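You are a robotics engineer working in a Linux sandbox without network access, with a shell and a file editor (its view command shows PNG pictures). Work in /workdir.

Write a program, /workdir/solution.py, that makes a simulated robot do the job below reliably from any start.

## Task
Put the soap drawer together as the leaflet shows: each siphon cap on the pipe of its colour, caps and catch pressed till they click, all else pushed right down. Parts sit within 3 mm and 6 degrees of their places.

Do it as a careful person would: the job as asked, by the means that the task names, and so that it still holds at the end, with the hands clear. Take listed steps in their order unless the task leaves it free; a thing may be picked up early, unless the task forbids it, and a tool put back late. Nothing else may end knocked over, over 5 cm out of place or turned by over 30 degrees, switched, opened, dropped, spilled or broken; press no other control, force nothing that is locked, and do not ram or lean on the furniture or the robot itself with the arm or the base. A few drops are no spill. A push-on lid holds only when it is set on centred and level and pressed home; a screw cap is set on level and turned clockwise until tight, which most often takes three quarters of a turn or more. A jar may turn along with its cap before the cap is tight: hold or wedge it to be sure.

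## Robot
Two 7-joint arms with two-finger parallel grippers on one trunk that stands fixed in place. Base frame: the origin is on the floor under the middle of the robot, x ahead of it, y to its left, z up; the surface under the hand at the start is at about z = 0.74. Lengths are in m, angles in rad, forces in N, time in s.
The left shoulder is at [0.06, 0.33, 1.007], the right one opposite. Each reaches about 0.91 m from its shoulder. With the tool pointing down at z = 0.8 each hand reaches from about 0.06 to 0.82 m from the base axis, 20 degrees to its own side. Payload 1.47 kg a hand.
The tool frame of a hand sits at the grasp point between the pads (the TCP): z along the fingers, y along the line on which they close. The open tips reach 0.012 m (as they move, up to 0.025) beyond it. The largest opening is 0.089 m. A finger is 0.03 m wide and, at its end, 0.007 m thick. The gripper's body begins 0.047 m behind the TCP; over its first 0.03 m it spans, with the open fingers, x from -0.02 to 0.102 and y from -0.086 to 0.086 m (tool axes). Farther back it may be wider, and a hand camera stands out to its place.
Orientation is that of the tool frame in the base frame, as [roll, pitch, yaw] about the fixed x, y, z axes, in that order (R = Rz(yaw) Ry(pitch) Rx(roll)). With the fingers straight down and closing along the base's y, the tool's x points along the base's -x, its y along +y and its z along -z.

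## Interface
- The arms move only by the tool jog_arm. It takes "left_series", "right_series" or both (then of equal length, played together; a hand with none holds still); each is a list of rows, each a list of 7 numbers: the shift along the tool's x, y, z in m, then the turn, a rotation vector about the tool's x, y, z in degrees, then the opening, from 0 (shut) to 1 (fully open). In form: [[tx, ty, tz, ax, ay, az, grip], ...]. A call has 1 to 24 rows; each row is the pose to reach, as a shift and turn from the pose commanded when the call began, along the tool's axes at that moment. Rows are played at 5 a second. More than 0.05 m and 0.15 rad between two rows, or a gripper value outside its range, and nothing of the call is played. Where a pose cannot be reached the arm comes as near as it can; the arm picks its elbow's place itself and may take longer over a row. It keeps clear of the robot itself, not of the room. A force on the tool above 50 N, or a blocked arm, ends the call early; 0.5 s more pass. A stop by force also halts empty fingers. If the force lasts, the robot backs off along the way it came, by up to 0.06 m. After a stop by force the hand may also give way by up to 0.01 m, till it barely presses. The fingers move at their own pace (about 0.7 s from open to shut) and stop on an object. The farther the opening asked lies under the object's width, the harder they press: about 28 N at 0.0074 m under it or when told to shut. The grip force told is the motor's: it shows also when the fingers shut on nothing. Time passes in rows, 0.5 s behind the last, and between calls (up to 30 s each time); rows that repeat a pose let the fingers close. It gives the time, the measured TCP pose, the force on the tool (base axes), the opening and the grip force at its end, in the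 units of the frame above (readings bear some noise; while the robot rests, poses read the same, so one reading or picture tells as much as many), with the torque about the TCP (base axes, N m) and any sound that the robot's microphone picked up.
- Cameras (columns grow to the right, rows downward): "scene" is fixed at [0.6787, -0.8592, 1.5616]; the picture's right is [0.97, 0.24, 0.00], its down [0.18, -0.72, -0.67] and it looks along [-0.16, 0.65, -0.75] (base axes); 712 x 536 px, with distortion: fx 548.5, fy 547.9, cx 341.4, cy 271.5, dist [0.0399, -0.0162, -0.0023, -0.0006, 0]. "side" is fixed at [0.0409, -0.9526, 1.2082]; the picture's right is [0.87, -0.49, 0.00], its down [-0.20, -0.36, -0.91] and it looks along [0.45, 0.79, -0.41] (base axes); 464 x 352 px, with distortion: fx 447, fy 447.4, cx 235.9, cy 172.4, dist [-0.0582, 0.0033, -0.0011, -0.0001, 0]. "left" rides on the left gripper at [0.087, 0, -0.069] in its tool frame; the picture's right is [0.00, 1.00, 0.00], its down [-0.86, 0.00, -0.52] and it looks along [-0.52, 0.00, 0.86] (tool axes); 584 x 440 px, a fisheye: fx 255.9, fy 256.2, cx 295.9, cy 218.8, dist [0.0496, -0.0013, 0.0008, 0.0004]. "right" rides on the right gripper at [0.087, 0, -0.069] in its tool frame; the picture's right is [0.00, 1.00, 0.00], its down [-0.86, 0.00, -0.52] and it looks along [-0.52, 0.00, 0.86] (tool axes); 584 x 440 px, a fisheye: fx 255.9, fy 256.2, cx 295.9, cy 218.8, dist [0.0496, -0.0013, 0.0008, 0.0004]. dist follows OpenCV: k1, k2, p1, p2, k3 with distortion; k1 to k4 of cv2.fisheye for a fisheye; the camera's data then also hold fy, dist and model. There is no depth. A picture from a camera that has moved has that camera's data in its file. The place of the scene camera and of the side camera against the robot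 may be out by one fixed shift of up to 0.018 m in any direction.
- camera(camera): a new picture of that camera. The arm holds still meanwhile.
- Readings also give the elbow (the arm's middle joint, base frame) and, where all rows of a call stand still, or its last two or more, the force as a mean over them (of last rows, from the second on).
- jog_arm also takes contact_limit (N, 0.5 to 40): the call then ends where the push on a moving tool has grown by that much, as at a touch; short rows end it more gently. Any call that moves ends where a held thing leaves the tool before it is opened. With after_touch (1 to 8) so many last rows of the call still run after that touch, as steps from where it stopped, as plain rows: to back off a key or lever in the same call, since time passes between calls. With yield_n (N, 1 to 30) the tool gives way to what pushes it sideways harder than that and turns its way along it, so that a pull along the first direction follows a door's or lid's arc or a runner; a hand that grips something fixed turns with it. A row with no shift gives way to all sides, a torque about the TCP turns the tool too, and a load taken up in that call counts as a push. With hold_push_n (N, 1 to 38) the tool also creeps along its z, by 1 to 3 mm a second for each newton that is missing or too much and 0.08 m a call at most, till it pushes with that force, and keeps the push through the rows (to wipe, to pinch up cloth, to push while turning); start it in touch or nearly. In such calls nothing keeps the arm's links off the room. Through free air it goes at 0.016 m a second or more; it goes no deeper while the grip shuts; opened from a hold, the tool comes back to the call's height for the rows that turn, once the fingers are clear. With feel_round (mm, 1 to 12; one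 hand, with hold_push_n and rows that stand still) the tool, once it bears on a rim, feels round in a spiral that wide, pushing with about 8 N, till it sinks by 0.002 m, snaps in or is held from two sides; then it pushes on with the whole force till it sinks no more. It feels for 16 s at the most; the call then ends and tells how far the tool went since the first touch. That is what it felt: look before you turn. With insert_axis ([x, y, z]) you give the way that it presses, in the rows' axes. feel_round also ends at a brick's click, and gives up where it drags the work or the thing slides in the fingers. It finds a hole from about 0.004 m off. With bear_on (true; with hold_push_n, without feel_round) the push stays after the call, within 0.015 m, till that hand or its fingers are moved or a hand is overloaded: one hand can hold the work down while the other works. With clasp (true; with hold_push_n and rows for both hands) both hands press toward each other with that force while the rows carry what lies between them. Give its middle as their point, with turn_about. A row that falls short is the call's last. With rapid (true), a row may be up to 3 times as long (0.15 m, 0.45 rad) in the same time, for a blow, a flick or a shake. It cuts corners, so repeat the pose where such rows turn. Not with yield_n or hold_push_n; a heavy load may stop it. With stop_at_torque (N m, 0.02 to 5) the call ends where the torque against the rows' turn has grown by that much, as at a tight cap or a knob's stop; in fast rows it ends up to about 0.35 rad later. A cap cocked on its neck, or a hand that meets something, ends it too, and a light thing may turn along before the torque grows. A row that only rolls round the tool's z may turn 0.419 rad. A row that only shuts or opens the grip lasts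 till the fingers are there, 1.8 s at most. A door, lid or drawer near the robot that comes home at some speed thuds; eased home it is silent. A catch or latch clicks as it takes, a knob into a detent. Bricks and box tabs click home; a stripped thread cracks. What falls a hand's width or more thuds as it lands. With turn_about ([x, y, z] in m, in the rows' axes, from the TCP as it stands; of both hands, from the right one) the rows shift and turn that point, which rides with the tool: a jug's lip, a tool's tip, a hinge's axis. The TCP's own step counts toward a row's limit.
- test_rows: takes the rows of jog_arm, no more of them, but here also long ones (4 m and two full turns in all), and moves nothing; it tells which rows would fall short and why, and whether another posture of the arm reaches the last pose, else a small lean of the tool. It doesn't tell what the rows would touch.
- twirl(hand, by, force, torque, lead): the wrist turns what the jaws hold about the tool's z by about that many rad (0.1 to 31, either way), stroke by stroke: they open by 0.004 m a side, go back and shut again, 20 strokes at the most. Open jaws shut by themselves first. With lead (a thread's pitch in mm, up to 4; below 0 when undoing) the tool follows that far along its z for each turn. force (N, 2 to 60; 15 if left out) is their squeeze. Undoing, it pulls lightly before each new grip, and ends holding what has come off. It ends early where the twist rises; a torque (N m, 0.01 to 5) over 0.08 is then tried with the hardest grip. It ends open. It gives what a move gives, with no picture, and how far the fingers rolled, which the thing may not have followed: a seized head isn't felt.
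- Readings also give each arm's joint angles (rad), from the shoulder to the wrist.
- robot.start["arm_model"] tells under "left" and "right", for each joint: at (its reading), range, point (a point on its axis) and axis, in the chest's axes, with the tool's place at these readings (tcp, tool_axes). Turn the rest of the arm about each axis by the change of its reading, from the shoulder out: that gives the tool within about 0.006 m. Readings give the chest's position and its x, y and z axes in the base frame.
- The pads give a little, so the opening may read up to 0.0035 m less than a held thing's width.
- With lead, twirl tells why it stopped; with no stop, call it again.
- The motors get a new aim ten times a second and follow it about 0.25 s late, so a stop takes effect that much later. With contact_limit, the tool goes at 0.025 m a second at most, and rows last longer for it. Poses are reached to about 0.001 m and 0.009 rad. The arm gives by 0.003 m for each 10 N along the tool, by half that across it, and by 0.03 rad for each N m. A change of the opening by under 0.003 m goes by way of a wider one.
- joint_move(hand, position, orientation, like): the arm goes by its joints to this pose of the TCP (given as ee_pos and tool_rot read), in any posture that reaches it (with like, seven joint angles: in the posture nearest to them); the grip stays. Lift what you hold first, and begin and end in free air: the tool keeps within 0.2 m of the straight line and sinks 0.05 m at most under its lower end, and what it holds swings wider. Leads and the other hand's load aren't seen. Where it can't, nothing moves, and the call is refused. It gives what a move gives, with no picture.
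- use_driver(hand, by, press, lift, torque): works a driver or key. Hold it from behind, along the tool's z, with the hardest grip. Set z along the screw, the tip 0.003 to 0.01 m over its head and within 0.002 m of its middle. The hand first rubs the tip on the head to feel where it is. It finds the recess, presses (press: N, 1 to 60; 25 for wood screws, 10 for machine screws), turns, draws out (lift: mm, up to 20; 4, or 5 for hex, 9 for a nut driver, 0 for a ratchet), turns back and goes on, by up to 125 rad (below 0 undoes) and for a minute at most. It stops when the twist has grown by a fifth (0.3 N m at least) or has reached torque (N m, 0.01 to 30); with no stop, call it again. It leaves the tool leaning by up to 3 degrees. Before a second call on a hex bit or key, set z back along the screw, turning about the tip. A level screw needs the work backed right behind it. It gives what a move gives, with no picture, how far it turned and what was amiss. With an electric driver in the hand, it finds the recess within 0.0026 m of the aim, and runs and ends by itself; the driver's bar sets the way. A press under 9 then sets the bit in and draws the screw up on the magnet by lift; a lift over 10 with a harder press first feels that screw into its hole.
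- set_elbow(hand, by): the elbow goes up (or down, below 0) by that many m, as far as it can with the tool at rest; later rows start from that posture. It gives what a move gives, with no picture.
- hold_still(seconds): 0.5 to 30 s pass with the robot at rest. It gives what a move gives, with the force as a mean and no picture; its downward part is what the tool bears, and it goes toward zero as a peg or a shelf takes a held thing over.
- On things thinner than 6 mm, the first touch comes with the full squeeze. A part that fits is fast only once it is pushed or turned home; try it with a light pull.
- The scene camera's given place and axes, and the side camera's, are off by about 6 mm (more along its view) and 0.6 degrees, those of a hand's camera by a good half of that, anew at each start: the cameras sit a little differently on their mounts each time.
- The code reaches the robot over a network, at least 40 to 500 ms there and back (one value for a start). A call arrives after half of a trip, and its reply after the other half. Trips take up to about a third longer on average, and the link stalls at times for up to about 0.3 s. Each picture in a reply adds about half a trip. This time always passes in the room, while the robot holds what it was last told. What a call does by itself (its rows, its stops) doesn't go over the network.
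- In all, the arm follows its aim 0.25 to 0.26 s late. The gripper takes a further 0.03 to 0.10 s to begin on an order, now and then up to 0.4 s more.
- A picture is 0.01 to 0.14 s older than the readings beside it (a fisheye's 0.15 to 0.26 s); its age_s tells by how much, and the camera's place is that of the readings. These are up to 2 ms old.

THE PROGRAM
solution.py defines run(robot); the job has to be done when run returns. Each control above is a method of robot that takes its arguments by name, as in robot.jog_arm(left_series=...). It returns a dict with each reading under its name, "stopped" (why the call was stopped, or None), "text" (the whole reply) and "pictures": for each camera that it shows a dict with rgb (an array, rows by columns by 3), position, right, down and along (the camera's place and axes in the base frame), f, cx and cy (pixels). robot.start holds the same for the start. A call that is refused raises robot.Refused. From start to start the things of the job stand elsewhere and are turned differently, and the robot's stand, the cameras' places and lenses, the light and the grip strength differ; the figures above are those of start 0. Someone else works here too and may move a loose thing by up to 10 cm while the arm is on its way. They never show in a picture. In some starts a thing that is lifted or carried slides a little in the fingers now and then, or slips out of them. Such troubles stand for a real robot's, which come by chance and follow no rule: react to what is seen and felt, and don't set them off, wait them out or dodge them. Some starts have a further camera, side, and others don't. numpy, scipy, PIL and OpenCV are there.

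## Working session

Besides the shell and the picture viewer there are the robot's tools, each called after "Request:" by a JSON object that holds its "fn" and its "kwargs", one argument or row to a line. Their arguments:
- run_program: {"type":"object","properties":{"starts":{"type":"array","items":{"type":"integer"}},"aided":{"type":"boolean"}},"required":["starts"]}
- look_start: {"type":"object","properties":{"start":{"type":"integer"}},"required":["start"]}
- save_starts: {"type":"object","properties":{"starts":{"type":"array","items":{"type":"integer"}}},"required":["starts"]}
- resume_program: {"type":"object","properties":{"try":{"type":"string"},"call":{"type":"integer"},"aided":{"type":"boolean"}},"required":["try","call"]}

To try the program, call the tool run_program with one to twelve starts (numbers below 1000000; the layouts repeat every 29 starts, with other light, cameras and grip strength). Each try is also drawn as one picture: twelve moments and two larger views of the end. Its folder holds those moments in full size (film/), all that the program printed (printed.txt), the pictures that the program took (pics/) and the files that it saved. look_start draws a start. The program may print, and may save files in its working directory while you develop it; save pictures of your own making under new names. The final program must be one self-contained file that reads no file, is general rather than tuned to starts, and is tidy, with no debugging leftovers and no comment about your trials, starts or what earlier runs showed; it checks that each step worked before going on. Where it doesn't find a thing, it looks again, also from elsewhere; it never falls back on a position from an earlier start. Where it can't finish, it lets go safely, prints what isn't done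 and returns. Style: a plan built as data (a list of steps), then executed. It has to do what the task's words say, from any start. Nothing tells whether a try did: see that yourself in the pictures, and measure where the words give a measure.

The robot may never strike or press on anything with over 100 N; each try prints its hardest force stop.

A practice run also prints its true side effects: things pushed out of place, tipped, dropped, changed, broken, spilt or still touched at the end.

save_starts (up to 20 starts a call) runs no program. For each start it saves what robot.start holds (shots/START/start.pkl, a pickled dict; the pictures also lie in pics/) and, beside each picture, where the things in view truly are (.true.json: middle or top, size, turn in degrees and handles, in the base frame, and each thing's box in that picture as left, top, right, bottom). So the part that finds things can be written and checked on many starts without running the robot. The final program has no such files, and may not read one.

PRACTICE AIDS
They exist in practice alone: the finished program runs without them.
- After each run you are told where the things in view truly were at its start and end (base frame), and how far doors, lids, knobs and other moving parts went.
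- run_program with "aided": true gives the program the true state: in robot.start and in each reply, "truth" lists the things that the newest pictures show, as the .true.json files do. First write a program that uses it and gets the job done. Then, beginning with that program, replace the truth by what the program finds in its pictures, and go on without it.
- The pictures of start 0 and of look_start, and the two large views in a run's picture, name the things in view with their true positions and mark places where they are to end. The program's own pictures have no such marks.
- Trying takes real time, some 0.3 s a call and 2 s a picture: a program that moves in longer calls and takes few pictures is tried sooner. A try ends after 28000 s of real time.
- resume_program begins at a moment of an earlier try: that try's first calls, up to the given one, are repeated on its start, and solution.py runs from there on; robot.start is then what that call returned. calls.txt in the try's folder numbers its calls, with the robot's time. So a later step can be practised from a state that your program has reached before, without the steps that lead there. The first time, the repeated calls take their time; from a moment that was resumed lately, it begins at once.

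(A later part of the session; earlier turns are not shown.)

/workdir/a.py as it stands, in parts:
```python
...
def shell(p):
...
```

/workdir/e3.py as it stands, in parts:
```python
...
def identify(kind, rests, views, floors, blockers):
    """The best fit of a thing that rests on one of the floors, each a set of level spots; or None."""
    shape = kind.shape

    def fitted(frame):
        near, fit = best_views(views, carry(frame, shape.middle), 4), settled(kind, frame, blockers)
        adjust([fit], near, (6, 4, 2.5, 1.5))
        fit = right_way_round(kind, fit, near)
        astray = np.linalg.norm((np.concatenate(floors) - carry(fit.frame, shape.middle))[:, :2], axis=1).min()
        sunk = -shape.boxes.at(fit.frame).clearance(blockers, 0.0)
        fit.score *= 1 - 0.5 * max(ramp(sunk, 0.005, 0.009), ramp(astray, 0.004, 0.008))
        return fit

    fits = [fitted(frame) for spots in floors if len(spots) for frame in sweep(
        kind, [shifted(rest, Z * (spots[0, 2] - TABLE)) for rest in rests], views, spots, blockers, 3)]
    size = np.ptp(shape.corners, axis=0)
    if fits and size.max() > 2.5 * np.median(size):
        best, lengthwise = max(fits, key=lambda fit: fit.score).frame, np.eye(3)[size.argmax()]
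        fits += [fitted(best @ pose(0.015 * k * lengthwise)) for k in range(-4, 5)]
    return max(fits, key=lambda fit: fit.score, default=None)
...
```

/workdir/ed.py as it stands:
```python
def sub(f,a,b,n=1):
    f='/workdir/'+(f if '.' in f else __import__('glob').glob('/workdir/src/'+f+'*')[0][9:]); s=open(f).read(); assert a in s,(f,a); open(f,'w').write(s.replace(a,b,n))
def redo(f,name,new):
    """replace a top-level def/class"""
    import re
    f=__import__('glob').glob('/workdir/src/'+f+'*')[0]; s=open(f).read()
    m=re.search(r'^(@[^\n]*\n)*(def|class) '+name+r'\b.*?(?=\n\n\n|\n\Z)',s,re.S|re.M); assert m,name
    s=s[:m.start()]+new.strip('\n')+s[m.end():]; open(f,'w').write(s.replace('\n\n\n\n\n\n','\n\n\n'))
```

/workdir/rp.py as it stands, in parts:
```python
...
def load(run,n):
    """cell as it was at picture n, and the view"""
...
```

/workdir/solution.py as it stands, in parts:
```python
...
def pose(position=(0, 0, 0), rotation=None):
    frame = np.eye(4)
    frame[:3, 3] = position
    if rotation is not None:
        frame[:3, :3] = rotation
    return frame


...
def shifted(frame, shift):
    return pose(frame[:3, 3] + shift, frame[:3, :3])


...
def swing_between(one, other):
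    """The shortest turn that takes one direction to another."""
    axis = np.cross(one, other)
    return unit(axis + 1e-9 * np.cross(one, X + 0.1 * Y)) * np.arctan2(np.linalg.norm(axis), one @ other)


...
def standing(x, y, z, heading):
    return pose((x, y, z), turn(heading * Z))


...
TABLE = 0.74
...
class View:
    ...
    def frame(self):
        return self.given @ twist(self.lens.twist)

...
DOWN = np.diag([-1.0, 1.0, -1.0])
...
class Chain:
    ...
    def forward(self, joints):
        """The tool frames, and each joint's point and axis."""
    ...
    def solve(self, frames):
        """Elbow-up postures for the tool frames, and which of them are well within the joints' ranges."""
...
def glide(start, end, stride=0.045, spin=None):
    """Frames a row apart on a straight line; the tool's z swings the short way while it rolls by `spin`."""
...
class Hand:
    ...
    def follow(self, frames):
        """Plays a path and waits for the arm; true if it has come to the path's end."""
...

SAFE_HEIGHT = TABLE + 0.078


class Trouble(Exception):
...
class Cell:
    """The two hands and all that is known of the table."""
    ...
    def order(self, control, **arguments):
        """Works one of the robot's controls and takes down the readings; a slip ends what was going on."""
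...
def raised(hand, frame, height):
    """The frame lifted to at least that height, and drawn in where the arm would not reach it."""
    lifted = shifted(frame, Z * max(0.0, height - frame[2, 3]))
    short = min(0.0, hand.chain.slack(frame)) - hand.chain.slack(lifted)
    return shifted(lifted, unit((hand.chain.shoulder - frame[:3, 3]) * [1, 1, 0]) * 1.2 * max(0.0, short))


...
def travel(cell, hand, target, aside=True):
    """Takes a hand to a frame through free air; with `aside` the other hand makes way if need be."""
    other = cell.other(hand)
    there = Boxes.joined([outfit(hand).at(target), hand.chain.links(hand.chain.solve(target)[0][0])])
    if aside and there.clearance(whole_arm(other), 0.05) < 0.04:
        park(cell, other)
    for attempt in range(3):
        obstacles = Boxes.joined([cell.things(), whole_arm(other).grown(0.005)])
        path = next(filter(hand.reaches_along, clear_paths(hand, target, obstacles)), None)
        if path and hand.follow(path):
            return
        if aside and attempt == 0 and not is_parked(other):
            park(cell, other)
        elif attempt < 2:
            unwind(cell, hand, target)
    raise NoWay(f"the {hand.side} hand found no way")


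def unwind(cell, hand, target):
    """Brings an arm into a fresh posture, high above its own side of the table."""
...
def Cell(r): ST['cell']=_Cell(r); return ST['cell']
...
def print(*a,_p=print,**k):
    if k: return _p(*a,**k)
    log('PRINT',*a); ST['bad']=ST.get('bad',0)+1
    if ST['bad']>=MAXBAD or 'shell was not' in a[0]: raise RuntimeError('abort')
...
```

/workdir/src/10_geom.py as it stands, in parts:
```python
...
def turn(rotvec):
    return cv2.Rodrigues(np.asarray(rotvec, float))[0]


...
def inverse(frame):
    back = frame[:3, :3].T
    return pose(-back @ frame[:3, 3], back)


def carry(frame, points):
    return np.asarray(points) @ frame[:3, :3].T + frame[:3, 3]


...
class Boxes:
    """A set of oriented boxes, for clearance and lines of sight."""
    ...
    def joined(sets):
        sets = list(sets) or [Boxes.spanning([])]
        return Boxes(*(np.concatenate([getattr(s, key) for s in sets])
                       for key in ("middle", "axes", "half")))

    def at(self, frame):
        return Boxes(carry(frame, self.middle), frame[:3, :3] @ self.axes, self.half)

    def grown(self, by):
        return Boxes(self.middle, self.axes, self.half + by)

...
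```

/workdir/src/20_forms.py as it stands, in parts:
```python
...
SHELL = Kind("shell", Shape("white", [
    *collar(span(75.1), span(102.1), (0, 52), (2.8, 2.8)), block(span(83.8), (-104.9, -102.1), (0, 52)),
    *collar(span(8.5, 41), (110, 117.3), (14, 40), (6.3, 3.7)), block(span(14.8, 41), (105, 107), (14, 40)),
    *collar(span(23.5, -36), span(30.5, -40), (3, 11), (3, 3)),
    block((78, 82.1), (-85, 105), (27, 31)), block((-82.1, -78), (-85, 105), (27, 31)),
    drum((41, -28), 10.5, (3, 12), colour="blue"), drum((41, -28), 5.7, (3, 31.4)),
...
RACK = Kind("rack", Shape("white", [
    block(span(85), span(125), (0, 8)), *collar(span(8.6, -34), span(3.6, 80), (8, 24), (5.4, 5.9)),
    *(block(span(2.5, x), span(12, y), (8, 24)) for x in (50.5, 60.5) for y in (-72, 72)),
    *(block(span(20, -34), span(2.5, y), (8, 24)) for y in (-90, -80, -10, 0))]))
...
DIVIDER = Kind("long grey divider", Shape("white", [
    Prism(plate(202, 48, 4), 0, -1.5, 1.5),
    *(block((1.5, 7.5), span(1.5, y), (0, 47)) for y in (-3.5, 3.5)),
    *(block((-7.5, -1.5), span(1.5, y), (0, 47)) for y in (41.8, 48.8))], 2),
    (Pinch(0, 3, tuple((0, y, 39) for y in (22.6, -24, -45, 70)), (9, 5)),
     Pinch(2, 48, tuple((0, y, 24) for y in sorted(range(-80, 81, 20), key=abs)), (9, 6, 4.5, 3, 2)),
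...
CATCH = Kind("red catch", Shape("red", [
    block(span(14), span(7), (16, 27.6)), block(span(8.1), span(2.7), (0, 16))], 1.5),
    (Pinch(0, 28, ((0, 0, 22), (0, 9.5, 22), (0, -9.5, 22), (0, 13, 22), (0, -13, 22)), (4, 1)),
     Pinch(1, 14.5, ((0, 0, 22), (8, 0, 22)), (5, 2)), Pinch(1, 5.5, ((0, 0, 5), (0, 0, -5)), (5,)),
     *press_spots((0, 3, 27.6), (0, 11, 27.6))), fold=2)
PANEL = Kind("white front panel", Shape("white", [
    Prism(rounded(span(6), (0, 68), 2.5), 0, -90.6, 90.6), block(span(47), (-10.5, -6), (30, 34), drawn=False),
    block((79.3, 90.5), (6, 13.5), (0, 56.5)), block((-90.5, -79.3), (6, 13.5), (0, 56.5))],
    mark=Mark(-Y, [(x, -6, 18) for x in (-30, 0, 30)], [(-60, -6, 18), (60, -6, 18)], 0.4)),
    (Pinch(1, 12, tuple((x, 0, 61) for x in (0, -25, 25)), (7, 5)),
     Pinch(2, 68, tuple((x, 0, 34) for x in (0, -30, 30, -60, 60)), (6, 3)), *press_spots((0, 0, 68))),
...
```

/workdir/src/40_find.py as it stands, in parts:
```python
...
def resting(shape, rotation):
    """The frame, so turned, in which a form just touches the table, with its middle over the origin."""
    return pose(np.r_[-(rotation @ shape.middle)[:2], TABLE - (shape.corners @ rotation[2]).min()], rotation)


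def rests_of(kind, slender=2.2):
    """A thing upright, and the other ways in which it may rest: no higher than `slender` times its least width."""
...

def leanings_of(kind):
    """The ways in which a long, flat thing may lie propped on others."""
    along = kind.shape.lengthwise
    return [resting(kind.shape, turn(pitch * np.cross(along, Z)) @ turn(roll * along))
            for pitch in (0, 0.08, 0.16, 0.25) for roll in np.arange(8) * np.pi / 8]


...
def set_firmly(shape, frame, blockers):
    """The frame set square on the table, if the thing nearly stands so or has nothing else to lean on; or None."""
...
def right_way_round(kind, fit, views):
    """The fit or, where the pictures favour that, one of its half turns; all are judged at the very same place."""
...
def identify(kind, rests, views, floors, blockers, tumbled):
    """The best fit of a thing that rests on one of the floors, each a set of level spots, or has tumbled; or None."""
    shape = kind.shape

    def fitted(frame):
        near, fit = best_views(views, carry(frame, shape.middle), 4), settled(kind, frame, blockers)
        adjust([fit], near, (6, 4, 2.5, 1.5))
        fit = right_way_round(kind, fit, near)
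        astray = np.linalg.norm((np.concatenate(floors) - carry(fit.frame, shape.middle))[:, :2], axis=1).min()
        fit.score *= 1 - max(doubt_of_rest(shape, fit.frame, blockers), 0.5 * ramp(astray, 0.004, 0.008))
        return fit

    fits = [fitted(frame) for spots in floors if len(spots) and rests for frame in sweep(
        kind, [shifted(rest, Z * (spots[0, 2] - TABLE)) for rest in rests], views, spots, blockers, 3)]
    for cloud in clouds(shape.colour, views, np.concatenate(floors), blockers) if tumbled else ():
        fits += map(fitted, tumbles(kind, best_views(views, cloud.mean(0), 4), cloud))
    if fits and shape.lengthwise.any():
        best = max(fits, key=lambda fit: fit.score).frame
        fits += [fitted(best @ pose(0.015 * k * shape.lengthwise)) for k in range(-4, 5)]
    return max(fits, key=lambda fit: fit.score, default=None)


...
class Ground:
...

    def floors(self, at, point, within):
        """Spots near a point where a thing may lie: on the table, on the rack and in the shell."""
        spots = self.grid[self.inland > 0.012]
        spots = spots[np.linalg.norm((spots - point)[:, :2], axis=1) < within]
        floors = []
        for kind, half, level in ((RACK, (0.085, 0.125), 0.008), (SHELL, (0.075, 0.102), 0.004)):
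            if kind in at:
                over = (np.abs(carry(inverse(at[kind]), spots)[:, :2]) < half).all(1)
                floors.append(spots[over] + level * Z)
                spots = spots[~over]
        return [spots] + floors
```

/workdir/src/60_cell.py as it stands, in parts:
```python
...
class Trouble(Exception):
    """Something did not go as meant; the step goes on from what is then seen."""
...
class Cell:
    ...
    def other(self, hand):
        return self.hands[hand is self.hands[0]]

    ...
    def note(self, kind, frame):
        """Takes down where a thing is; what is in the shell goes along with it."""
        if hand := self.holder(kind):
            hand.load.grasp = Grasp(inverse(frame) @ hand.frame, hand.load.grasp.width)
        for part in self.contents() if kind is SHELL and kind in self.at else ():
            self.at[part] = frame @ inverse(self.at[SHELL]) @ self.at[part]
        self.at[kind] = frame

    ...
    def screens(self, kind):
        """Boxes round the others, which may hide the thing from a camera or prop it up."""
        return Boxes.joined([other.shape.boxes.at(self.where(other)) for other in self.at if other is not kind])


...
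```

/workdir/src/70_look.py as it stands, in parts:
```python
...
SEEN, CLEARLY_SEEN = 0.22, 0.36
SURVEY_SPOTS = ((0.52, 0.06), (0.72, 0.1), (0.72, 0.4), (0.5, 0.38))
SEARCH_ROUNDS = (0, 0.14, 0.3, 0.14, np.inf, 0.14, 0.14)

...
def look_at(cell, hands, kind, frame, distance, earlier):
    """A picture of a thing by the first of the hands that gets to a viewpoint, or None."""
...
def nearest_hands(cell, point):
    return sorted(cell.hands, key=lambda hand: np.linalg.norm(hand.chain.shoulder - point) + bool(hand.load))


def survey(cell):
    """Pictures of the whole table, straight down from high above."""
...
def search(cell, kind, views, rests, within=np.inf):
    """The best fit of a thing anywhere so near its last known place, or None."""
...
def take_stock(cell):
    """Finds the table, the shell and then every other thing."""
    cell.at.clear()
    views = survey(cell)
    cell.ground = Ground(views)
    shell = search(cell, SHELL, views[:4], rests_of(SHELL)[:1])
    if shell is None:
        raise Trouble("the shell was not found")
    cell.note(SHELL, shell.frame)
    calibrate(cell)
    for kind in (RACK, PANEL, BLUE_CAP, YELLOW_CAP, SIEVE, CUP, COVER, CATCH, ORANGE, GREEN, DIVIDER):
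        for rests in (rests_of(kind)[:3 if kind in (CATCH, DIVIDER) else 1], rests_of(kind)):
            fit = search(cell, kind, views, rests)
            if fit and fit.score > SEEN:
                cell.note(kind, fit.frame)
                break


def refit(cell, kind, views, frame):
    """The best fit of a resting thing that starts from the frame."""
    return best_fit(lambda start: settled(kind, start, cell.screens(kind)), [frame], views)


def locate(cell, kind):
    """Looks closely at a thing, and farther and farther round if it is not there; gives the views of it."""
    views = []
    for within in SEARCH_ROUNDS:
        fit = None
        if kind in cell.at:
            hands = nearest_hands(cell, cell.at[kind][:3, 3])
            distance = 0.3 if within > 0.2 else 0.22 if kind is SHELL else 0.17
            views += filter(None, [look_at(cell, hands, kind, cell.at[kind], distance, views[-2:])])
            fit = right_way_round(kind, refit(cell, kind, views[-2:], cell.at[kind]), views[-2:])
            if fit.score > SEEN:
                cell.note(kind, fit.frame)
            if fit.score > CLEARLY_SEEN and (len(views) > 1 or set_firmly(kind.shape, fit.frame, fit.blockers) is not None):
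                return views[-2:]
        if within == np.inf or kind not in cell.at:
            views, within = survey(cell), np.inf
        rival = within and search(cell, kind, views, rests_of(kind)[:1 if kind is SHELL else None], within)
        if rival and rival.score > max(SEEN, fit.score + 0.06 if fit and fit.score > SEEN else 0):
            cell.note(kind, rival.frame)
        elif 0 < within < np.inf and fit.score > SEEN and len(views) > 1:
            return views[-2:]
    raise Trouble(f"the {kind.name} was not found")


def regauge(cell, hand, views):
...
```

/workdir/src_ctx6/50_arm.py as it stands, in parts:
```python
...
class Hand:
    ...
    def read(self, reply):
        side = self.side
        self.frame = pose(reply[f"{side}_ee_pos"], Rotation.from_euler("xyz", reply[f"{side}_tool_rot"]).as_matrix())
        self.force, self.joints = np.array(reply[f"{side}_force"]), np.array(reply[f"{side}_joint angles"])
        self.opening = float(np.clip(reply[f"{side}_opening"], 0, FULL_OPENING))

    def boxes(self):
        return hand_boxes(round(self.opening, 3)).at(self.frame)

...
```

```bash
cd /workdir && cat ed.py && python3 - <<'E'
exec(open('ed.py').read())
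sub('40','''def leanings_of(kind):
    """The ways in which a long, flat thing may lie propped on others."""
    along = kind.shape.lengthwise
    return [resting(kind.shape, turn(pitch * np.cross(along, Z)) @ turn(roll * along))
            for pitch in (0, 0.08, 0.16, 0.25) for roll in np.arange(8) * np.pi / 8]''','''def leanings_of(kind):
    """The ways in which a long, flat thing may lie propped on others."""
    along = kind.shape.lengthwise
    return [resting(kind.shape, turn(pitch * np.cross(along, Z)) @ turn(roll * along))
            for pitch in (0, 0.08, 0.16, 0.25) for roll in np.arange(8) * np.pi / 8 if along.any()]''')
sub('40','''for spots in floors if len(spots) and rests for frame''','''for spots in floors if len(spots) for frame''')
sub('40','''    def floors(self, at, point, within):
        """Spots near a point where a thing may lie: on the table, on the rack and in the shell."""
        spots = self.grid[self.inland > 0.012]
        spots = spots[np.linalg.norm((spots - point)[:, :2], axis=1) < within]
        floors = []
        for kind, half, level in ((RACK, (0.085, 0.125), 0.008), (SHELL, (0.075, 0.102), 0.004)):
            if kind in at:
                over = (np.abs(carry(inverse(at[kind]), spots)[:, :2]) < half).all(1)
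                floors.append(spots[over] + level * Z)
''','''    def floors(self, at, point, within, long):
        """Spots near a point where a thing may lie: on the table, on the rack, in the shell or, if long, across it."""
        spots = self.grid[self.inland > 0.012]
        spots = spots[np.linalg.norm((spots - point)[:, :2], axis=1) < within]
        floors = []
        for kind, half, levels in ((RACK, (0.085, 0.125), [0.008]), (SHELL, (0.075, 0.102), [0.004] + [0.052] * long)):
            if kind in at:
                over = (np.abs(carry(inverse(at[kind]), spots)[:, :2]) < half).all(1)
                floors += [spots[over] + level * Z for level in levels]
''')
redo('70','search','''def search(cell, kind, views, within=np.inf, upright=False):
    """The best fit of a thing anywhere so near its last known place, or None."""
    near, white = carry(cell.at.get(kind, np.eye(4)), kind.shape.middle), kind.shape.colour == "white"
    others = {other: frame for other, frame in cell.at.items() if other is not kind}
    walls = [other.shape.boxes.at(frame).grown(0.005) for other, frame in others.items() if other in (SHELL, PANEL)]
    floors = cell.ground.floors(others, near, within, kind in (DIVIDER, PANEL) and not upright)
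    blockers, best = Boxes.joined([cell.screens(kind)] + walls * white), None
    for rests in [rests_of(kind)[:1]] if upright or kind in (SHELL, RACK) else [rests_of(kind), leanings_of(kind)]:
        if rests and (best is None or best.score < CLEARLY_SEEN + 0.04):
            fits = [best, identify(kind, rests, views, floors, blockers, not white)]
            best = max(filter(None, fits), key=lambda fit: fit.score, default=None)
    return best
''')
sub('70','''    shell = search(cell, SHELL, views[:4], rests_of(SHELL)[:1])''','''    shell = search(cell, SHELL, views[:4])''')
sub('70','''        for rests in (rests_of(kind)[:3 if kind in (CATCH, DIVIDER) else 1], rests_of(kind)):
            fit = search(cell, kind, views, rests)
''','''        for upright in (False,) if kind in (CATCH, DIVIDER) else (True, False):
            fit = search(cell, kind, views, upright=upright)
''')
sub('70','''SEARCH_ROUNDS = (0, 0.14, 0.3, 0.14, np.inf, 0.14, 0.14)''','''SEARCH_ROUNDS = ((0, 1), (0.14, 0.3), (0.3, 0.3), (0.14, 0.3), (np.inf, 1), (0.14, 0.3), (0.14, SEEN), (0.14, SEEN))''')
redo('70','locate','''def locate(cell, kind):
    """Looks closely at a thing, and farther and farther round if it is not there; gives the views of it."""
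    views = []
    for within, enough in SEARCH_ROUNDS:
        score = 0.0
        if kind in cell.at:
            hands = nearest_hands(cell, cell.at[kind][:3, 3])
            distance = 0.3 if 0.2 < within < np.inf else 0.22 if kind is SHELL else 0.17
            views += filter(None, [look_at(cell, hands, kind, cell.at[kind], distance, views[-2:])])
            fit = right_way_round(kind, refit(cell, kind, views[-2:], cell.at[kind]), views[-2:])
            score, firm = fit.score, set_firmly(kind.shape, fit.frame, fit.blockers) is not None
            if score > SEEN:
                cell.note(kind, fit.frame)
            if score > CLEARLY_SEEN and (len(views) > 1 or firm):
                return views[-2:]
        if within == np.inf or kind not in cell.at:
            views, within = survey(cell) + views[-4:], np.inf
        rival = within and search(cell, kind, views, within)
        if rival and rival.score > max(SEEN, score + 0.06):
            cell.note(kind, rival.frame)
        elif score > enough:
            return views[-2:]
    raise Trouble(f"the {kind.name} was not found")
''')
E
grep -n -E "unwind|short|joint_move|PRINT" runs/014_start173/log.txt | head -30 | cut -c1-220; sed -n 320,330p runs/014_start173/calls.txt | cut -c1-250
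```

```text
def sub(f,a,b,n=1):
    f='/workdir/'+(f if '.' in f else __import__('glob').glob('/workdir/src/'+f+'*')[0][9:]); s=open(f).read(); assert a in s,(f,a); open(f,'w').write(s.replace(a,b,n))
def redo(f,name,new):
    """replace a top-level def/class"""
    import re
    f=__import__('glob').glob('/workdir/src/'+f+'*')[0]; s=open(f).read()
    m=re.search(r'^(@[^\n]*\n)*(def|class) '+name+r'\b.*?(?=\n\n\n|\n\Z)',s,re.S|re.M); assert m,name
    s=s[:m.start()]+new.strip('\n')+s[m.end():]; open(f,'w').write(s.replace('\n\n\n\n\n\n','\n\n\n'))
151: 325   540    ~ short {'right hand would fall short': 'row 8, 9, 10 (row 8: joint 1 at its end (1 is at the shoulder); short by 0.04 m and 0.035 rad; another post
152: 326   540    ~ short {'right hand would fall short': 'row 9, 10, 11, 12, 13 (row 9: joint 1 at its end (1 is at the shoulder); short by 0.026 m and 0.035 rad; an
153: 327   540    ~ short {'right hand would fall short': 'row 10, 11, 12, 13, 14, 15, 16 (row 10: joint 1 at its end (1 is at the shoulder); short by 0.038 m and 0.0
154: 328   540    ~ short {'right hand would fall short': 'row 15, 16, 17, 18, 19, 20, 21, 22, 23, 24 (row 15: joint 1, 7 at its end (1 is at the shoulder); short by 
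155: 329   540    ~ short {'right hand would fall short': 'row 15, 16, 17, 18, 19, 20, 21, 22, 23, 24 (row 15: joint 1, 7 at its end (1 is at the shoulder); short by 
156: 330   540    ~ short {'right hand would fall short': 'row 15, 16, 17, 18, 19, 20, 21, 22, 23, 24 (row 15: joint 1, 7 at its end (1 is at the shoulder); short by 
157: 330   540    unwind right
158: 332   543    ~ short {'right hand would fall short': 'row 6, 7 (row 6: joint 1 at its end (1 is at the shoulder); short by 0.004 m and 0.0 rad; another posture o
159: 333   543    ~ short {'right hand would fall short': 'row 6, 7, 8, 9, 10 (row 6: joint 1 at its end (1 is at the shoulder); short by 0.024 m and 0.017 rad; anoth
160: 334   543    ~ short {'right hand would fall short': 'row 4, 5, 6, 7, 8, 9, 10 (row 4: joint 1 at its end (1 is at the shoulder); short by 0.006 m and 0.0 rad; a
161: 335   543    ~ short {'right hand would fall short': 'row 15, 16, 17, 18, 19, 20, 21, 22, 23, 24 (row 15: joint 1, 7 at its end (1 is at the shoulder); short by 
162: 336   543    ~ short {'right hand would fall short': 'row 14, 15, 16, 17, 18, 19, 20, 21, 22, 23, 24 (row 14: joint 1, 7 at its end (1 is at the shoulder); short
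163: 337   543    ~ short {'right hand would fall short': 'row 14, 15, 16, 17, 18, 19, 20, 21, 22, 23, 24 (row 14: joint 1, 7 at its end (1 is at the shoulder); short
164: 337   543    unwind right
165: 339   545    ~ short {'right hand would fall short': 'row 6, 7 (row 6: joint 1 at its end (1 is at the shoulder); short by 0.004 m and 0.0 rad; another posture o
166: 340   545    ~ short {'right hand would fall short': 'row 6, 7, 8, 9, 10 (row 6: joint 1 at its end (1 is at the shoulder); short by 0.025 m and 0.017 rad; anoth
167: 341   545    ~ short {'right hand would fall short': 'row 4, 5, 6, 7, 8, 9, 10 (row 4: joint 1 at its end (1 is at the shoulder); short by 0.006 m and 0.0 rad; a
168: 342   545    ~ short {'right hand would fall short': 'row 15, 16, 17, 18, 19, 20, 21, 22, 23, 24 (row 15: joint 1, 7 at its end (1 is at the shoulder); short by 
169: 343   545    ~ short {'right hand would fall short': 'row 14, 15, 16, 17, 18, 19, 20, 21, 22, 23, 24 (row 14: joint 1, 7 at its end (1 is at the shoulder); short
170: 344   545    ~ short {'right hand would fall short': 'row 14, 15, 16, 17, 18, 19, 20, 21, 22, 23, 24 (row 14: joint 1, 7 at its end (1 is at the shoulder); short
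172: 344   545   PRINT black sieve: the right hand found no way
177: 350   554    ~ short {'right hand would fall short': 'row 6, 7 (row 6: joint 1 at its end (1 is at the shoulder); short by 0.006 m and 0.0 rad; another posture o
178: 351   554    ~ short {'right hand would fall short': 'row 6, 7, 8, 9, 10 (row 6: joint 1 at its end (1 is at the shoulder); short by 0.026 m and 0.035 rad; anoth
179: 352   554    ~ short {'right hand would fall short': 'row 4, 5, 6, 7, 8, 9, 10 (row 4: joint 1 at its end (1 is at the shoulder); short by 0.007 m and 0.0 rad; a
180: 353   554    ~ short {'right hand would fall short': 'row 15, 16, 17, 18, 19, 20, 21, 22, 23, 24 (row 15: joint 1, 7 at its end (1 is at the shoulder); short by 
181: 354   554    ~ short {'right hand would fall short': 'row 14, 15, 16, 17, 18, 19, 20, 21, 22, 23, 24 (row 14: joint 1, 7 at its end (1 is at the shoulder); short
182: 355   554    ~ short {'right hand would fall short': 'row 14, 15, 16, 17, 18, 19, 20, 21, 22, 23, 24 (row 14: joint 1, 7 at its end (1 is at the shoulder); short
183: 355   554    unwind right
184: 357   556    ~ short {'right hand would fall short': 'row 6, 7 (row 6: joint 1 at its end (1 is at the shoulder); short by 0.006 m and 0.0 rad; another posture o
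185: 358   556    ~ short {'right hand would fall short': 'row 6, 7, 8, 9, 10 (row 6: joint 1 at its end (1 is at the shoulder); short by 0.026 m and 0.017 rad; anoth
320 534.1 s jog_arm
321 536.3 s jog_arm
322 537.1 s jog_arm
323 538.5 s jog_arm
324 540.3 s jog_arm
325 540.5 s test_rows
326 540.6 s test_rows
327 540.7 s test_rows
328 540.8 s test_rows
329 541.0 s test_rows
330 541.1 s test_rows
```

```bash
cd /workdir && cat build.sh && ./build.sh && cat >> solution.py <<'E'

def run(robot):
    np.set_printoptions(precision=2,suppress=True,linewidth=200)
    r=robot.hold_still(seconds=0.5)
    def show(tag,r): print(tag,np.array(r['right_joint angles']),np.array(r['right_elbow']),np.array(r['right_ee_pos']),r['stopped'])
    show('start',r)
    for by in (0.3,0.3,-0.3,0.3):
        try:
            r=robot.set_elbow(hand='right',by=by); show('elbow %s'%by,r)
        except robot.Refused as e: print('refused',str(e)[:200])
        if by==0.3:
          print(r['text'][:150].replace('\n',' '))
    for pos,like in (([0.45,-0.33,1.04],[0,0.2,0,1.4,0,1.2,0]),([0.45,-0.33,1.04],None)):
        try:
            r=robot.joint_move(hand='right',position=pos,orientation=[3.1416,0,3.1416],**(dict(like=like) if like else {})); show('jm',r)
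        except robot.Refused as e: print('refused',str(e)[:400])
E
```

```text
#!/bin/sh
cd /workdir; cat src/[0-9]*.py > solution.py
[ "$1" = dev ] && cat tail.py >> solution.py
python -c "compile(open('solution.py').read(),'s','exec')" && wc -l solution.py
2085 solution.py
```

Request:
{"fn": "resume_program", "kwargs": {
  "try": "014_start173",
  "call": 324
}}

```text
start 173: the program ran to its end; ended at 556 s after 7 calls; force stops 0; side effects: sd sieve is still touched; picture: runs/015_start173/film.png
truly, at the start (base frame, m): soap drawer shell middle [0.655, -0.004, 0.766], turned -90.0 degrees; long grey divider middle [0.745, 0.182, 0.755], turned 102.0 degrees; short orange divider middle [0.54, 0.27, 0.772], turned -90.0 degrees; green liquid gate middle [0.62, 0.27, 0.77], turned -90.0 degrees; purple gel cup middle [0.797, -0.189, 0.758], turned -97.0 degrees; black powder sieve middle [0.715, -0.165, 0.76], turned 75.0 degrees; teal softener cover middle [0.721, -0.398, 0.754], turned 83.0 degrees; white front panel middle [0.489, -0.291, 0.774], turned -88.0 degrees; blue siphon cap middle [0.484, 0.019, 0.756], turned -13.0 degrees; yellow siphon cap middle [0.595, -0.208, 0.756], turned -156.0 degrees; red release catch middle [0.603, 0.369, 0.754], turned -130.0 degrees; grey draining rack middle [0.625, 0.235, 0.752], turned -90.0 degrees
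truly, at the end (base frame, m): soap drawer shell middle [0.551, 0.014, 0.766], turned -90.0 degrees; long grey divider middle [0.543, 0.009, 0.768], turned -90.0 degrees; short orange divider middle [0.543, -0.027, 0.768], turned 90.0 degrees; green liquid gate middle [0.589, 0.049, 0.766], turned -90.0 degrees; purple gel cup middle [0.797, -0.189, 0.758], turned -97.0 degrees; black powder sieve middle [0.451, -0.33, 1.014], turned 180.0 degrees; teal softener cover middle [0.721, -0.398, 0.754], turned 83.0 degrees; white front panel middle [0.489, -0.291, 0.774], turned -88.0 degrees; blue siphon cap middle [0.515, -0.027, 0.768], turned -45.0 degrees; yellow siphon cap middle [0.603, -0.027, 0.768], turned -35.0 degrees; red release catch middle [0.603, 0.369, 0.754], turned -130.0 degrees; grey draining rack middle [0.625, 0.235, 0.752], turned -90.0 degrees
start [ 2.85 -1.17 -2.06  1.1  -0.99  1.37 -0.66] [ 0.34 -0.37  1.1 ] [ 0.72 -0.16  0.83] None
elbow 0.3 [ 3.04 -0.97 -2.52  1.13 -0.55  1.2  -0.8 ] [ 0.33 -0.33  1.13] [ 0.72 -0.16  0.83] None
time: 542.7 left_ee_pos: [0.3821, 0.461, 0.9913] left_tool_rot: [-3.142, 0.007, 0.522] left_force: [-0.3, -0.1, -0.3] left_moment: [-0.05, -0.02, 0.02
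elbow 0.3 [ 3.04 -0.97 -2.52  1.13 -0.55  1.2  -0.8 ] [ 0.33 -0.33  1.13] [ 0.72 -0.16  0.83] None
time: 543.6 left_ee_pos: [0.3821, 0.461, 0.9913] left_tool_rot: [-3.142, 0.007, 0.522] left_force: [0.4, -0.4, 0.6] left_moment: [0.01, 0.03, -0.04] l
elbow -0.3 [ 2.99 -1.91 -0.71  1.12 -2.36  2.09 -0.72] [ 0.35 -0.34  0.95] [ 0.72 -0.16  0.83] None
elbow 0.3 [ 3.04 -0.97 -2.53  1.13 -0.54  1.19 -0.81] [ 0.33 -0.33  1.14] [ 0.72 -0.17  0.83] None
time: 548.4 left_ee_pos: [0.3822, 0.4609, 0.9913] left_tool_rot: [3.141, 0.005, 0.522] left_force: [0.4, -0.5, -0.4] left_moment: [-0.03, 0.0, -0.04] 
jm [-1.78 -1.25  0.96  2.03  0.98  1.92  2.26] [ 0.16 -0.08  1.13] [ 0.45 -0.33  1.04] None
jm [-1.78 -1.25  0.96  2.04  0.98  1.92  2.26] [ 0.16 -0.08  1.13] [ 0.45 -0.33  1.04] None
```

```bash
cd /workdir && python3 - <<'E'
import glob,pickle,numpy as np
np.set_printoptions(precision=1,suppress=True,linewidth=200)
for d in sorted(glob.glob('runs/014_*')):
    J=[]
    for f in sorted(glob.glob(d+'/p[0-9]*.pkl')):
        st=pickle.load(open(f,'rb'))[2]; J.append([st['hands'][s]['joints'] for s in ('left','right')])
    J=np.array(J)
    print(d[5:],len(J),*[' %s J1 %.1f..%.1f J2 %.1f..%.1f J3 %.1f..%.1f n(|J3|>1.6)=%d'%(s,J[:,k,0].min(),J[:,k,0].max(),J[:,k,1].min(),J[:,k,1].max(),J[:,k,2].min(),J[:,k,2].max(),(abs(J[:,k,2])>1.6).sum()) for k,s in enumerate('LR')])
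    if '173' in d: print(J[::3,1,:5])
s=pickle.load(open(d+'/start.pkl','rb')); print(np.array(s['arm_model']['right']['range']))
E
grep -c unwind runs/01[24]_*/log.txt | tr '\n' ' '; grep -c "~ short" runs/01[24]_*/log.txt | tr '\n' ' '
```

```text
014_start147 112  L J1 -1.0..0.8 J2 -0.7..1.1 J3 -0.3..1.2 n(|J3|>1.6)=0  R J1 -2.6..0.3 J2 -1.1..1.0 J3 -0.1..2.8 n(|J3|>1.6)=52
014_start148 111  L J1 -1.2..1.1 J2 -0.7..1.1 J3 -1.1..1.1 n(|J3|>1.6)=0  R J1 -0.9..3.0 J2 -1.2..1.0 J3 -2.7..1.2 n(|J3|>1.6)=17
014_start150 87  L J1 -0.3..3.0 J2 -0.6..1.5 J3 -2.5..0.6 n(|J3|>1.6)=8  R J1 -0.4..1.0 J2 -0.6..1.1 J3 -0.6..0.8 n(|J3|>1.6)=0
014_start152 121  L J1 -0.9..1.5 J2 -0.6..1.0 J3 -0.7..1.2 n(|J3|>1.6)=0  R J1 -2.6..0.8 J2 -1.1..1.0 J3 -0.7..2.6 n(|J3|>1.6)=14
014_start156 91  L J1 -0.8..0.9 J2 -0.7..1.0 J3 -0.2..1.6 n(|J3|>1.6)=1  R J1 -1.6..3.0 J2 -1.7..1.0 J3 -2.5..1.6 n(|J3|>1.6)=13
014_start157 158  L J1 -1.0..2.7 J2 -0.6..1.3 J3 -2.5..1.4 n(|J3|>1.6)=4  R J1 -2.6..0.6 J2 -0.6..1.2 J3 0.2..2.6 n(|J3|>1.6)=4
014_start160 85  L J1 -0.6..0.9 J2 -0.6..1.0 J3 -0.8..0.8 n(|J3|>1.6)=0  R J1 -0.1..3.1 J2 -1.3..1.0 J3 -2.5..0.2 n(|J3|>1.6)=25
014_start162 104  L J1 -0.7..0.9 J2 -0.7..1.0 J3 -0.5..0.6 n(|J3|>1.6)=0  R J1 -0.3..2.7 J2 -0.8..1.0 J3 -2.7..0.6 n(|J3|>1.6)=9
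014_start163 55  L J1 -0.4..1.1 J2 -0.6..1.1 J3 -0.7..0.4 n(|J3|>1.6)=0  R J1 -0.0..0.9 J2 -0.7..1.0 J3 -0.8..0.2 n(|J3|>1.6)=0
014_start166 105  L J1 -2.6..1.1 J2 -0.8..1.1 J3 -1.0..2.7 n(|J3|>1.6)=4  R J1 -0.1..3.0 J2 -1.5..1.6 J3 -2.6..0.2 n(|J3|>1.6)=28
014_start170 16  L J1 -0.4..0.7 J2 -0.7..1.0 J3 -0.0..0.5 n(|J3|>1.6)=0  R J1 -0.1..0.5 J2 -0.6..0.8 J3 -0.8..0.2 n(|J3|>1.6)=0
014_start173 130  L J1 -1.3..0.5 J2 -0.8..1.0 J3 -0.3..2.1 n(|J3|>1.6)=2  R J1 -0.1..3.1 J2 -1.3..1.1 J3 -2.2..0.2 n(|J3|>1.6)=28
[[ 0.6 -0.6 -0.8  2.4 -0.5]
 [ 0.6 -0.7 -0.8  2.4 -0.5]
 [-0.1  0.1 -0.1  1.9  0.1]
 [ 0.9  0.4 -0.3  2.1 -1.3]
 [ 0.3 -0.5 -0.6  2.4 -0.3]
 [ 0.3 -0.5 -0.6  2.4 -0.3]
 [ 0.8  0.7 -0.4  1.5  0.3]
 [ 0.7  1.  -0.5  0.9  0.3]
 [ 0.6  0.9 -0.4  1.2  0.5]
 [ 0.6  1.  -0.4  0.9  0.4]
 [ 0.5 -0.6 -0.8  2.4 -0.5]
 [ 0.9 -0.4 -0.4  2.5  0.7]
 [ 0.9  0.8 -0.7  1.3  0.5]
 [ 0.7  1.  -0.6  0.9  0.7]
 [ 0.7  1.  -0.6  0.9  0.7]
 [ 2.7 -0.9 -1.9  1.9 -1.5]
 [ 2.9 -1.  -2.1  1.4 -0.9]
 [ 2.7 -0.4 -2.2  2.2  0.3]
 [ 2.8 -1.  -2.1  1.2 -0.8]
 [ 2.8 -1.  -2.2  1.2 -0.8]
 [ 2.9 -0.9 -1.9  0.9 -0.8]
 [ 0.5  0.9  0.2  1.1 -0.2]
 [-0.1 -0.4 -0.2  2.4 -0.1]
 [-0.1 -0.4 -0.2  2.4 -0.1]
 [ 0.6  0.1 -0.1  2.3 -1.3]
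 [-0.1 -0.4 -0.2  2.4 -0.1]
 [-0.1 -0.4 -0.2  2.4 -0.1]
 [ 0.6  0.4 -0.2  1.9  0.2]
 [ 1.1 -0.1  0.1  2.4 -1. ]
 [ 0.2  0.9 -0.5  1.2  0.4]
 [ 0.9  0.3 -0.3  2.   0.1]
 [ 1.   0.3 -0.3  2.1  0. ]
 [ 1.1  0.6 -0.6  1.6  0.3]
 [ 2.4 -0.3 -1.8  2.3 -0.3]
 [ 0.8 -0.8 -0.9  2.4 -0.6]
 [ 3.  -0.9 -1.9  1.5 -0.8]
 [ 1.9  0.2 -1.2  2.3  0.2]
 [ 0.7 -0.8 -0.9  2.4 -0.6]
 [ 0.9  0.8 -0.8  1.4  0.8]
 [ 1.6  0.2 -0.9  2.2 -0.5]
 [ 2.5 -0.8 -2.2  1.6  0.2]
 [ 2.3 -1.1 -1.7  1.6 -0.8]
 [ 2.8 -0.8 -1.8  1.9 -0.8]
 [ 0.9 -0.9 -1.   2.3 -0.7]]
[[-3.1  3.1]
 [-2.   2.1]
 [-3.1  3.1]
 [-0.1  3.2]
 [-3.1  3.1]
 [-1.7  3.1]
 [-3.1  3.1]]
runs/012_start118/log.txt:0 runs/012_start119/log.txt:0 runs/012_start123/log.txt:1 runs/012_start127/log.txt:1 runs/012_start128/log.txt:0 runs/012_start134/log.txt:0 runs/012_start137/log.txt:0 runs/012_start141/log.txt:1 runs/014_start147/log.txt:0 runs/014_start148/log.txt:2 runs/014_start150/log.txt:1 runs/014_start152/log.txt:3 runs/014_start156/log.txt:2 runs/014_start157/log.txt:1 runs/014_start160/log.txt:0 runs/014_start162/log.txt:0 runs/014_start163/log.txt:0 runs/014_start166/log.txt:0 runs/014_start170/log.txt:0 runs/014_start173/log.txt:10 runs/012_start118/log.txt:0 runs/012_start119/log.txt:0 runs/012_start123/log.txt:0 runs/012_start127/log.txt:0 runs/012_start128/log.txt:3 runs/012_start134/log.txt:0 runs/012_start137/log.txt:1 runs/012_start141/log.txt:11 runs/014_start147/log.txt:0 runs/014_start148/log.txt:9 runs/014_start150/log.txt:0 runs/014_start152/log.txt:1 runs/014_start156/log.txt:11 runs/014_start157/log.txt:2 runs/014_start160/log.txt:0 runs/014_start162/log.txt:0 runs/014_start163/log.txt:0 runs/014_start166/log.txt:3 runs/014_start170/log.txt:0 runs/014_start173/log.txt:69 
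```

```bash
cd /workdir && python3 - <<'E'
exec(open('ed.py').read())
redo('60','unwind','''def unwind(cell, hand, target):
    """Brings an arm into a fresh posture, high above its own side of the table, where its upper arm stands upright."""
    hand.follow(glide(hand.frame, raised(hand, hand.frame, TABLE + 0.3)))
    spot = hand.chain.shoulder * [0, 1, 0] + [0.55, 0, TABLE + 0.28]
    here, fresh = (pose(spot, turn(swing_between(frame[:3, 2], -Z)) @ frame[:3, :3]) for frame in (hand.frame, target))
    hand.follow(glide(hand.frame, here))
    with contextlib.suppress(cell.robot.Refused):
        cell.order("set_elbow", hand=hand.side, by=0.3)
        cell.order("joint_move", hand=hand.side, position=spot.tolist(),
                   orientation=Rotation.from_matrix(fresh[:3, :3]).as_euler("xyz").tolist(),
                   like=hand.chain.solve(fresh)[0][0].tolist())
''')
E
./build.sh && cat >> solution.py <<'E'

import pickle
class W:
    def __init__(s,r): s.r=r; s.Refused=r.Refused; s.start=dict(pickle.load(open('/workdir/runs/014_start173/start.pkl','rb')))
    def __getattr__(s,n):
        def f(**k):
            try: r=getattr(s.r,n)(**k)
            except s.Refused as e: print(n,'refused',str(e)[:300]); raise
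            print(n,np.array(r['right_joint angles']),np.array(r['right_elbow']),np.array(r['right_ee_pos']),r['stopped'],np.array(k.get('like',[]))); return r
        return f
def run(robot):
    np.set_printoptions(precision=2,suppress=True,linewidth=200)
    c=Cell(W(robot)); h=c.hands[1]; c.order('hold_still',seconds=0.5); h.asked=0
    for a in (0.,2.5):
        unwind(c,h,pose((0.6,0,0.8),turn(a*Z)@DOWN))
E
```

```text
2088 solution.py
```

Request:
{"fn": "resume_program", "kwargs": {
  "try": "014_start173",
  "call": 324
}}

```text
start 173: the program ran to its end; ended at 550 s after 9 calls; force stops 0; side effects: sd sieve is still touched; picture: runs/016_start173/film.png
truly, at the start (base frame, m): soap drawer shell middle [0.655, -0.004, 0.766], turned -90.0 degrees; long grey divider middle [0.745, 0.182, 0.755], turned 102.0 degrees; short orange divider middle [0.54, 0.27, 0.772], turned -90.0 degrees; green liquid gate middle [0.62, 0.27, 0.77], turned -90.0 degrees; purple gel cup middle [0.797, -0.189, 0.758], turned -97.0 degrees; black powder sieve middle [0.715, -0.165, 0.76], turned 75.0 degrees; teal softener cover middle [0.721, -0.398, 0.754], turned 83.0 degrees; white front panel middle [0.489, -0.291, 0.774], turned -88.0 degrees; blue siphon cap middle [0.484, 0.019, 0.756], turned -13.0 degrees; yellow siphon cap middle [0.595, -0.208, 0.756], turned -156.0 degrees; red release catch middle [0.603, 0.369, 0.754], turned -130.0 degrees; grey draining rack middle [0.625, 0.235, 0.752], turned -90.0 degrees
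truly, at the end (base frame, m): soap drawer shell middle [0.551, 0.014, 0.766], turned -90.0 degrees; long grey divider middle [0.543, 0.009, 0.768], turned -90.0 degrees; short orange divider middle [0.543, -0.027, 0.768], turned 90.0 degrees; green liquid gate middle [0.589, 0.049, 0.766], turned -90.0 degrees; purple gel cup middle [0.797, -0.189, 0.758], turned -97.0 degrees; black powder sieve middle [0.549, -0.33, 0.994], turned 75.0 degrees; teal softener cover middle [0.721, -0.398, 0.754], turned 83.0 degrees; white front panel middle [0.489, -0.291, 0.774], turned -88.0 degrees; blue siphon cap middle [0.515, -0.027, 0.768], turned -45.0 degrees; yellow siphon cap middle [0.603, -0.027, 0.768], turned -35.0 degrees; red release catch middle [0.603, 0.369, 0.754], turned -130.0 degrees; grey draining rack middle [0.625, 0.235, 0.752], turned -90.0 degrees
hold_still [ 2.85 -1.17 -2.06  1.1  -0.99  1.37 -0.66] [ 0.34 -0.37  1.1 ] [ 0.72 -0.16  0.83] None []
jog_arm [ 2.91 -0.9  -1.95  0.86 -0.83  1.76 -0.74] [ 0.31 -0.34  1.18] [ 0.68 -0.17  1.04] None []
jog_arm [ 1.83 -0.65 -1.46  1.79 -0.65  1.46 -0.82] [ 0.15 -0.49  1.24] [ 0.55 -0.33  1.02] None []
set_elbow [ 1.83 -0.26 -1.7   1.82 -0.27  1.29 -1.1 ] [ 0.13 -0.39  1.29] [ 0.55 -0.33  1.02] None []
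joint_move refused it found no way there; nothing moved
jog_arm [ 1.83 -0.24 -1.7   1.77 -0.24  1.35 -1.12] [ 0.13 -0.39  1.29] [ 0.55 -0.33  1.04] None []
jog_arm [ 1.8  -0.24 -1.68  1.84 -0.25  1.28 -1.11] [ 0.13 -0.39  1.29] [ 0.55 -0.33  1.02] None []
set_elbow [ 1.96 -0.11 -1.9   1.84 -0.12  1.26 -1.22] [ 0.13 -0.36  1.3 ] [ 0.55 -0.33  1.02] None []
joint_move refused it found no way there; nothing moved
```

```bash
cd /workdir && python3 - <<'E'
s=open('solution.py').read()
s=s[:s.rindex('def run(robot):')]+'''def run(robot):
    np.set_printoptions(precision=2,suppress=True,linewidth=200)
    c=Cell(W(robot)); h=c.hands[1]; c.order('hold_still',seconds=0.5); h.asked=0
    unwind(c,h,h.frame)
    print(h.chain.solve(h.frame))
    def jm(F,like=True):
        j=h.chain.solve(F)[0][0]; print('try',F[:3,3],j)
        try: c.order('joint_move',hand='right',position=F[:3,3].tolist(),orientation=Rotation.from_matrix(F[:3,:3]).as_euler('xyz').tolist(),**(dict(like=j.tolist()) if like else {}))
        except robot.Refused: pass
    F=h.frame.copy()
    jm(F); jm(shifted(F,0.05*Z)); jm(shifted(F,-0.08*X)); jm(shifted(F,0.08*X)); jm(shifted(F,-0.1*Y)); jm(F@standing(0,0,0,1.0)); jm(F,False)
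'''
open('solution.py','w').write(s)
E
```

```text
(no output)
```

Request:
{"fn": "resume_program", "kwargs": {
  "try": "014_start173",
  "call": 324
}}

```text
start 173: the program ran to its end; ended at 558 s after 12 calls; force stops 0; side effects: sd sieve is still touched; picture: runs/017_start173/film.png
truly, at the start (base frame, m): soap drawer shell middle [0.655, -0.004, 0.766], turned -90.0 degrees; long grey divider middle [0.745, 0.182, 0.755], turned 102.0 degrees; short orange divider middle [0.54, 0.27, 0.772], turned -90.0 degrees; green liquid gate middle [0.62, 0.27, 0.77], turned -90.0 degrees; purple gel cup middle [0.797, -0.189, 0.758], turned -97.0 degrees; black powder sieve middle [0.715, -0.165, 0.76], turned 75.0 degrees; teal softener cover middle [0.721, -0.398, 0.754], turned 83.0 degrees; white front panel middle [0.489, -0.291, 0.774], turned -88.0 degrees; blue siphon cap middle [0.484, 0.019, 0.756], turned -13.0 degrees; yellow siphon cap middle [0.595, -0.208, 0.756], turned -156.0 degrees; red release catch middle [0.603, 0.369, 0.754], turned -130.0 degrees; grey draining rack middle [0.625, 0.235, 0.752], turned -90.0 degrees
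truly, at the end (base frame, m): soap drawer shell middle [0.551, 0.014, 0.766], turned -90.0 degrees; long grey divider middle [0.543, 0.009, 0.768], turned -90.0 degrees; short orange divider middle [0.543, -0.027, 0.768], turned 90.0 degrees; green liquid gate middle [0.589, 0.049, 0.766], turned -90.0 degrees; purple gel cup middle [0.797, -0.189, 0.758], turned -97.0 degrees; black powder sieve middle [0.553, -0.331, 0.992], turned 74.0 degrees; teal softener cover middle [0.721, -0.398, 0.754], turned 83.0 degrees; white front panel middle [0.489, -0.291, 0.774], turned -88.0 degrees; blue siphon cap middle [0.515, -0.027, 0.768], turned -45.0 degrees; yellow siphon cap middle [0.603, -0.027, 0.768], turned -35.0 degrees; red release catch middle [0.603, 0.369, 0.754], turned -130.0 degrees; grey draining rack middle [0.625, 0.235, 0.752], turned -90.0 degrees
hold_still [ 2.85 -1.17 -2.06  1.1  -0.99  1.37 -0.66] [ 0.34 -0.37  1.1 ] [ 0.72 -0.16  0.83] None []
jog_arm [ 2.91 -0.9  -1.95  0.86 -0.83  1.76 -0.74] [ 0.31 -0.34  1.18] [ 0.68 -0.17  1.04] None []
jog_arm [ 1.83 -0.65 -1.46  1.79 -0.65  1.46 -0.82] [ 0.15 -0.49  1.24] [ 0.55 -0.33  1.02] None []
set_elbow [ 1.83 -0.26 -1.7   1.82 -0.27  1.29 -1.1 ] [ 0.13 -0.4   1.29] [ 0.55 -0.33  1.02] None []
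joint_move refused it found no way there; nothing moved
(array([[ 0.  ,  0.05,  0.  ,  1.83, -0.  ,  1.26, -1.3 ]]), array([ True]))
try [ 0.55 -0.33  1.02] [ 0.    0.05  0.    1.83 -0.    1.26 -1.3 ]
joint_move refused it found no way there; nothing moved
try [ 0.55 -0.33  1.07] [ 0.    0.04  0.    1.69 -0.    1.41 -1.3 ]
joint_move refused it found no way there; nothing moved
try [ 0.47 -0.33  1.02] [ 0.   -0.22  0.    2.12 -0.    1.24 -1.3 ]
joint_move [-0.   -0.22  0.    2.12  0.    1.25 -1.31] [ 0.05 -0.33  1.3 ] [ 0.47 -0.33  1.02] None [ 0.   -0.22  0.    2.12 -0.    1.24 -1.3 ]
try [ 0.63 -0.33  1.02] [ 0.    0.33  0.    1.46 -0.    1.35 -1.3 ]
joint_move [ 0.    0.33  0.    1.46  0.    1.35 -1.3 ] [ 0.21 -0.33  1.27] [ 0.63 -0.33  1.02] None [ 0.    0.33  0.    1.46 -0.    1.35 -1.3 ]
try [ 0.55 -0.43  1.02] [-0.2   0.08  0.    1.79 -0.    1.27 -1.5 ]
joint_move [-0.13  0.08 -0.07  1.78  0.01  1.27 -1.51] [ 0.14 -0.34  1.3 ] [ 0.55 -0.43  1.02] None [-0.2   0.08  0.    1.79 -0.    1.27 -1.5 ]
try [ 0.55 -0.33  1.02] [ 0.    0.05 -0.    1.83 -0.    1.26 -0.3 ]
joint_move [ 0.01  0.05 -0.01  1.83 -0.01  1.26 -0.3 ] [ 0.13 -0.33  1.3 ] [ 0.55 -0.33  1.02] None [ 0.    0.05 -0.    1.83 -0.    1.26 -0.3 ]
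try [ 0.55 -0.33  1.02] [ 0.    0.05  0.    1.83 -0.    1.26 -1.3 ]
joint_move [-0.01  0.04  0.01  1.83 -0.    1.26 -1.3 ] [ 0.13 -0.33  1.3 ] [ 0.55 -0.33  1.02] None []
```

```bash
cd /workdir && python3 - <<'E'
exec(open('ed.py').read())
redo('60','unwind','''def unwind(cell, hand, target):
    """Brings an arm into a fresh posture, high above its own side of the table, with the wrist set for the target."""
    postures = np.c_[FRESH_POSTURES, np.full(2, hand.chain.solve(target)[0][0, 6].clip(-2.8, 2.8))]
    frames = hand.chain.forward(postures)[0]
    hand.follow(glide(hand.frame, raised(hand, hand.frame, TABLE + 0.3)))
    upright = turn(swing_between(hand.frame[:3, 2], -Z)) @ hand.frame[:3, :3]
    hand.follow(glide(hand.frame, pose(frames[:, :3, 3].mean(0), upright)))
    with contextlib.suppress(cell.robot.Refused):
        cell.order("set_elbow", hand=hand.side, by=0.3)
    for posture, frame in zip(postures, frames):
        with contextlib.suppress(cell.robot.Refused):
            cell.order("joint_move", hand=hand.side, position=frame[:3, 3].tolist(), like=posture.tolist(),
                       orientation=Rotation.from_matrix(frame[:3, :3]).as_euler("xyz").tolist())
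''')
sub('60','''SAFE_HEIGHT = TABLE + 0.078
''','''SAFE_HEIGHT = TABLE + 0.078
FRESH_POSTURES = ((0, -0.22, 0, 2.12, 0, 1.24), (0, 0.33, 0, 1.46, 0, 1.35))
''')
sub('60','''        if path and hand.follow(path):
            return
''','''        if path and hand.follow(path) and (abs(hand.joints[0]) < 2.8 or attempt == 2):
            return
''')
s=open('solution.py').read()
import os; os.system('./build.sh')
open('solution.py','a').write('\n'+s[s.rindex('import pickle'):s.rindex('def run(robot):')]+'''def run(robot):
    np.set_printoptions(precision=2,suppress=True,linewidth=200)
    c=Cell(W(robot)); h=c.hands[1]; c.order('hold_still',seconds=0.5); h.asked=0
    unwind(c,h,h.frame@standing(0,0,0,3.0))
    unwind(c,h,h.frame@standing(0,0,0,2.2))
''')
E
```

```text
2091 solution.py
```

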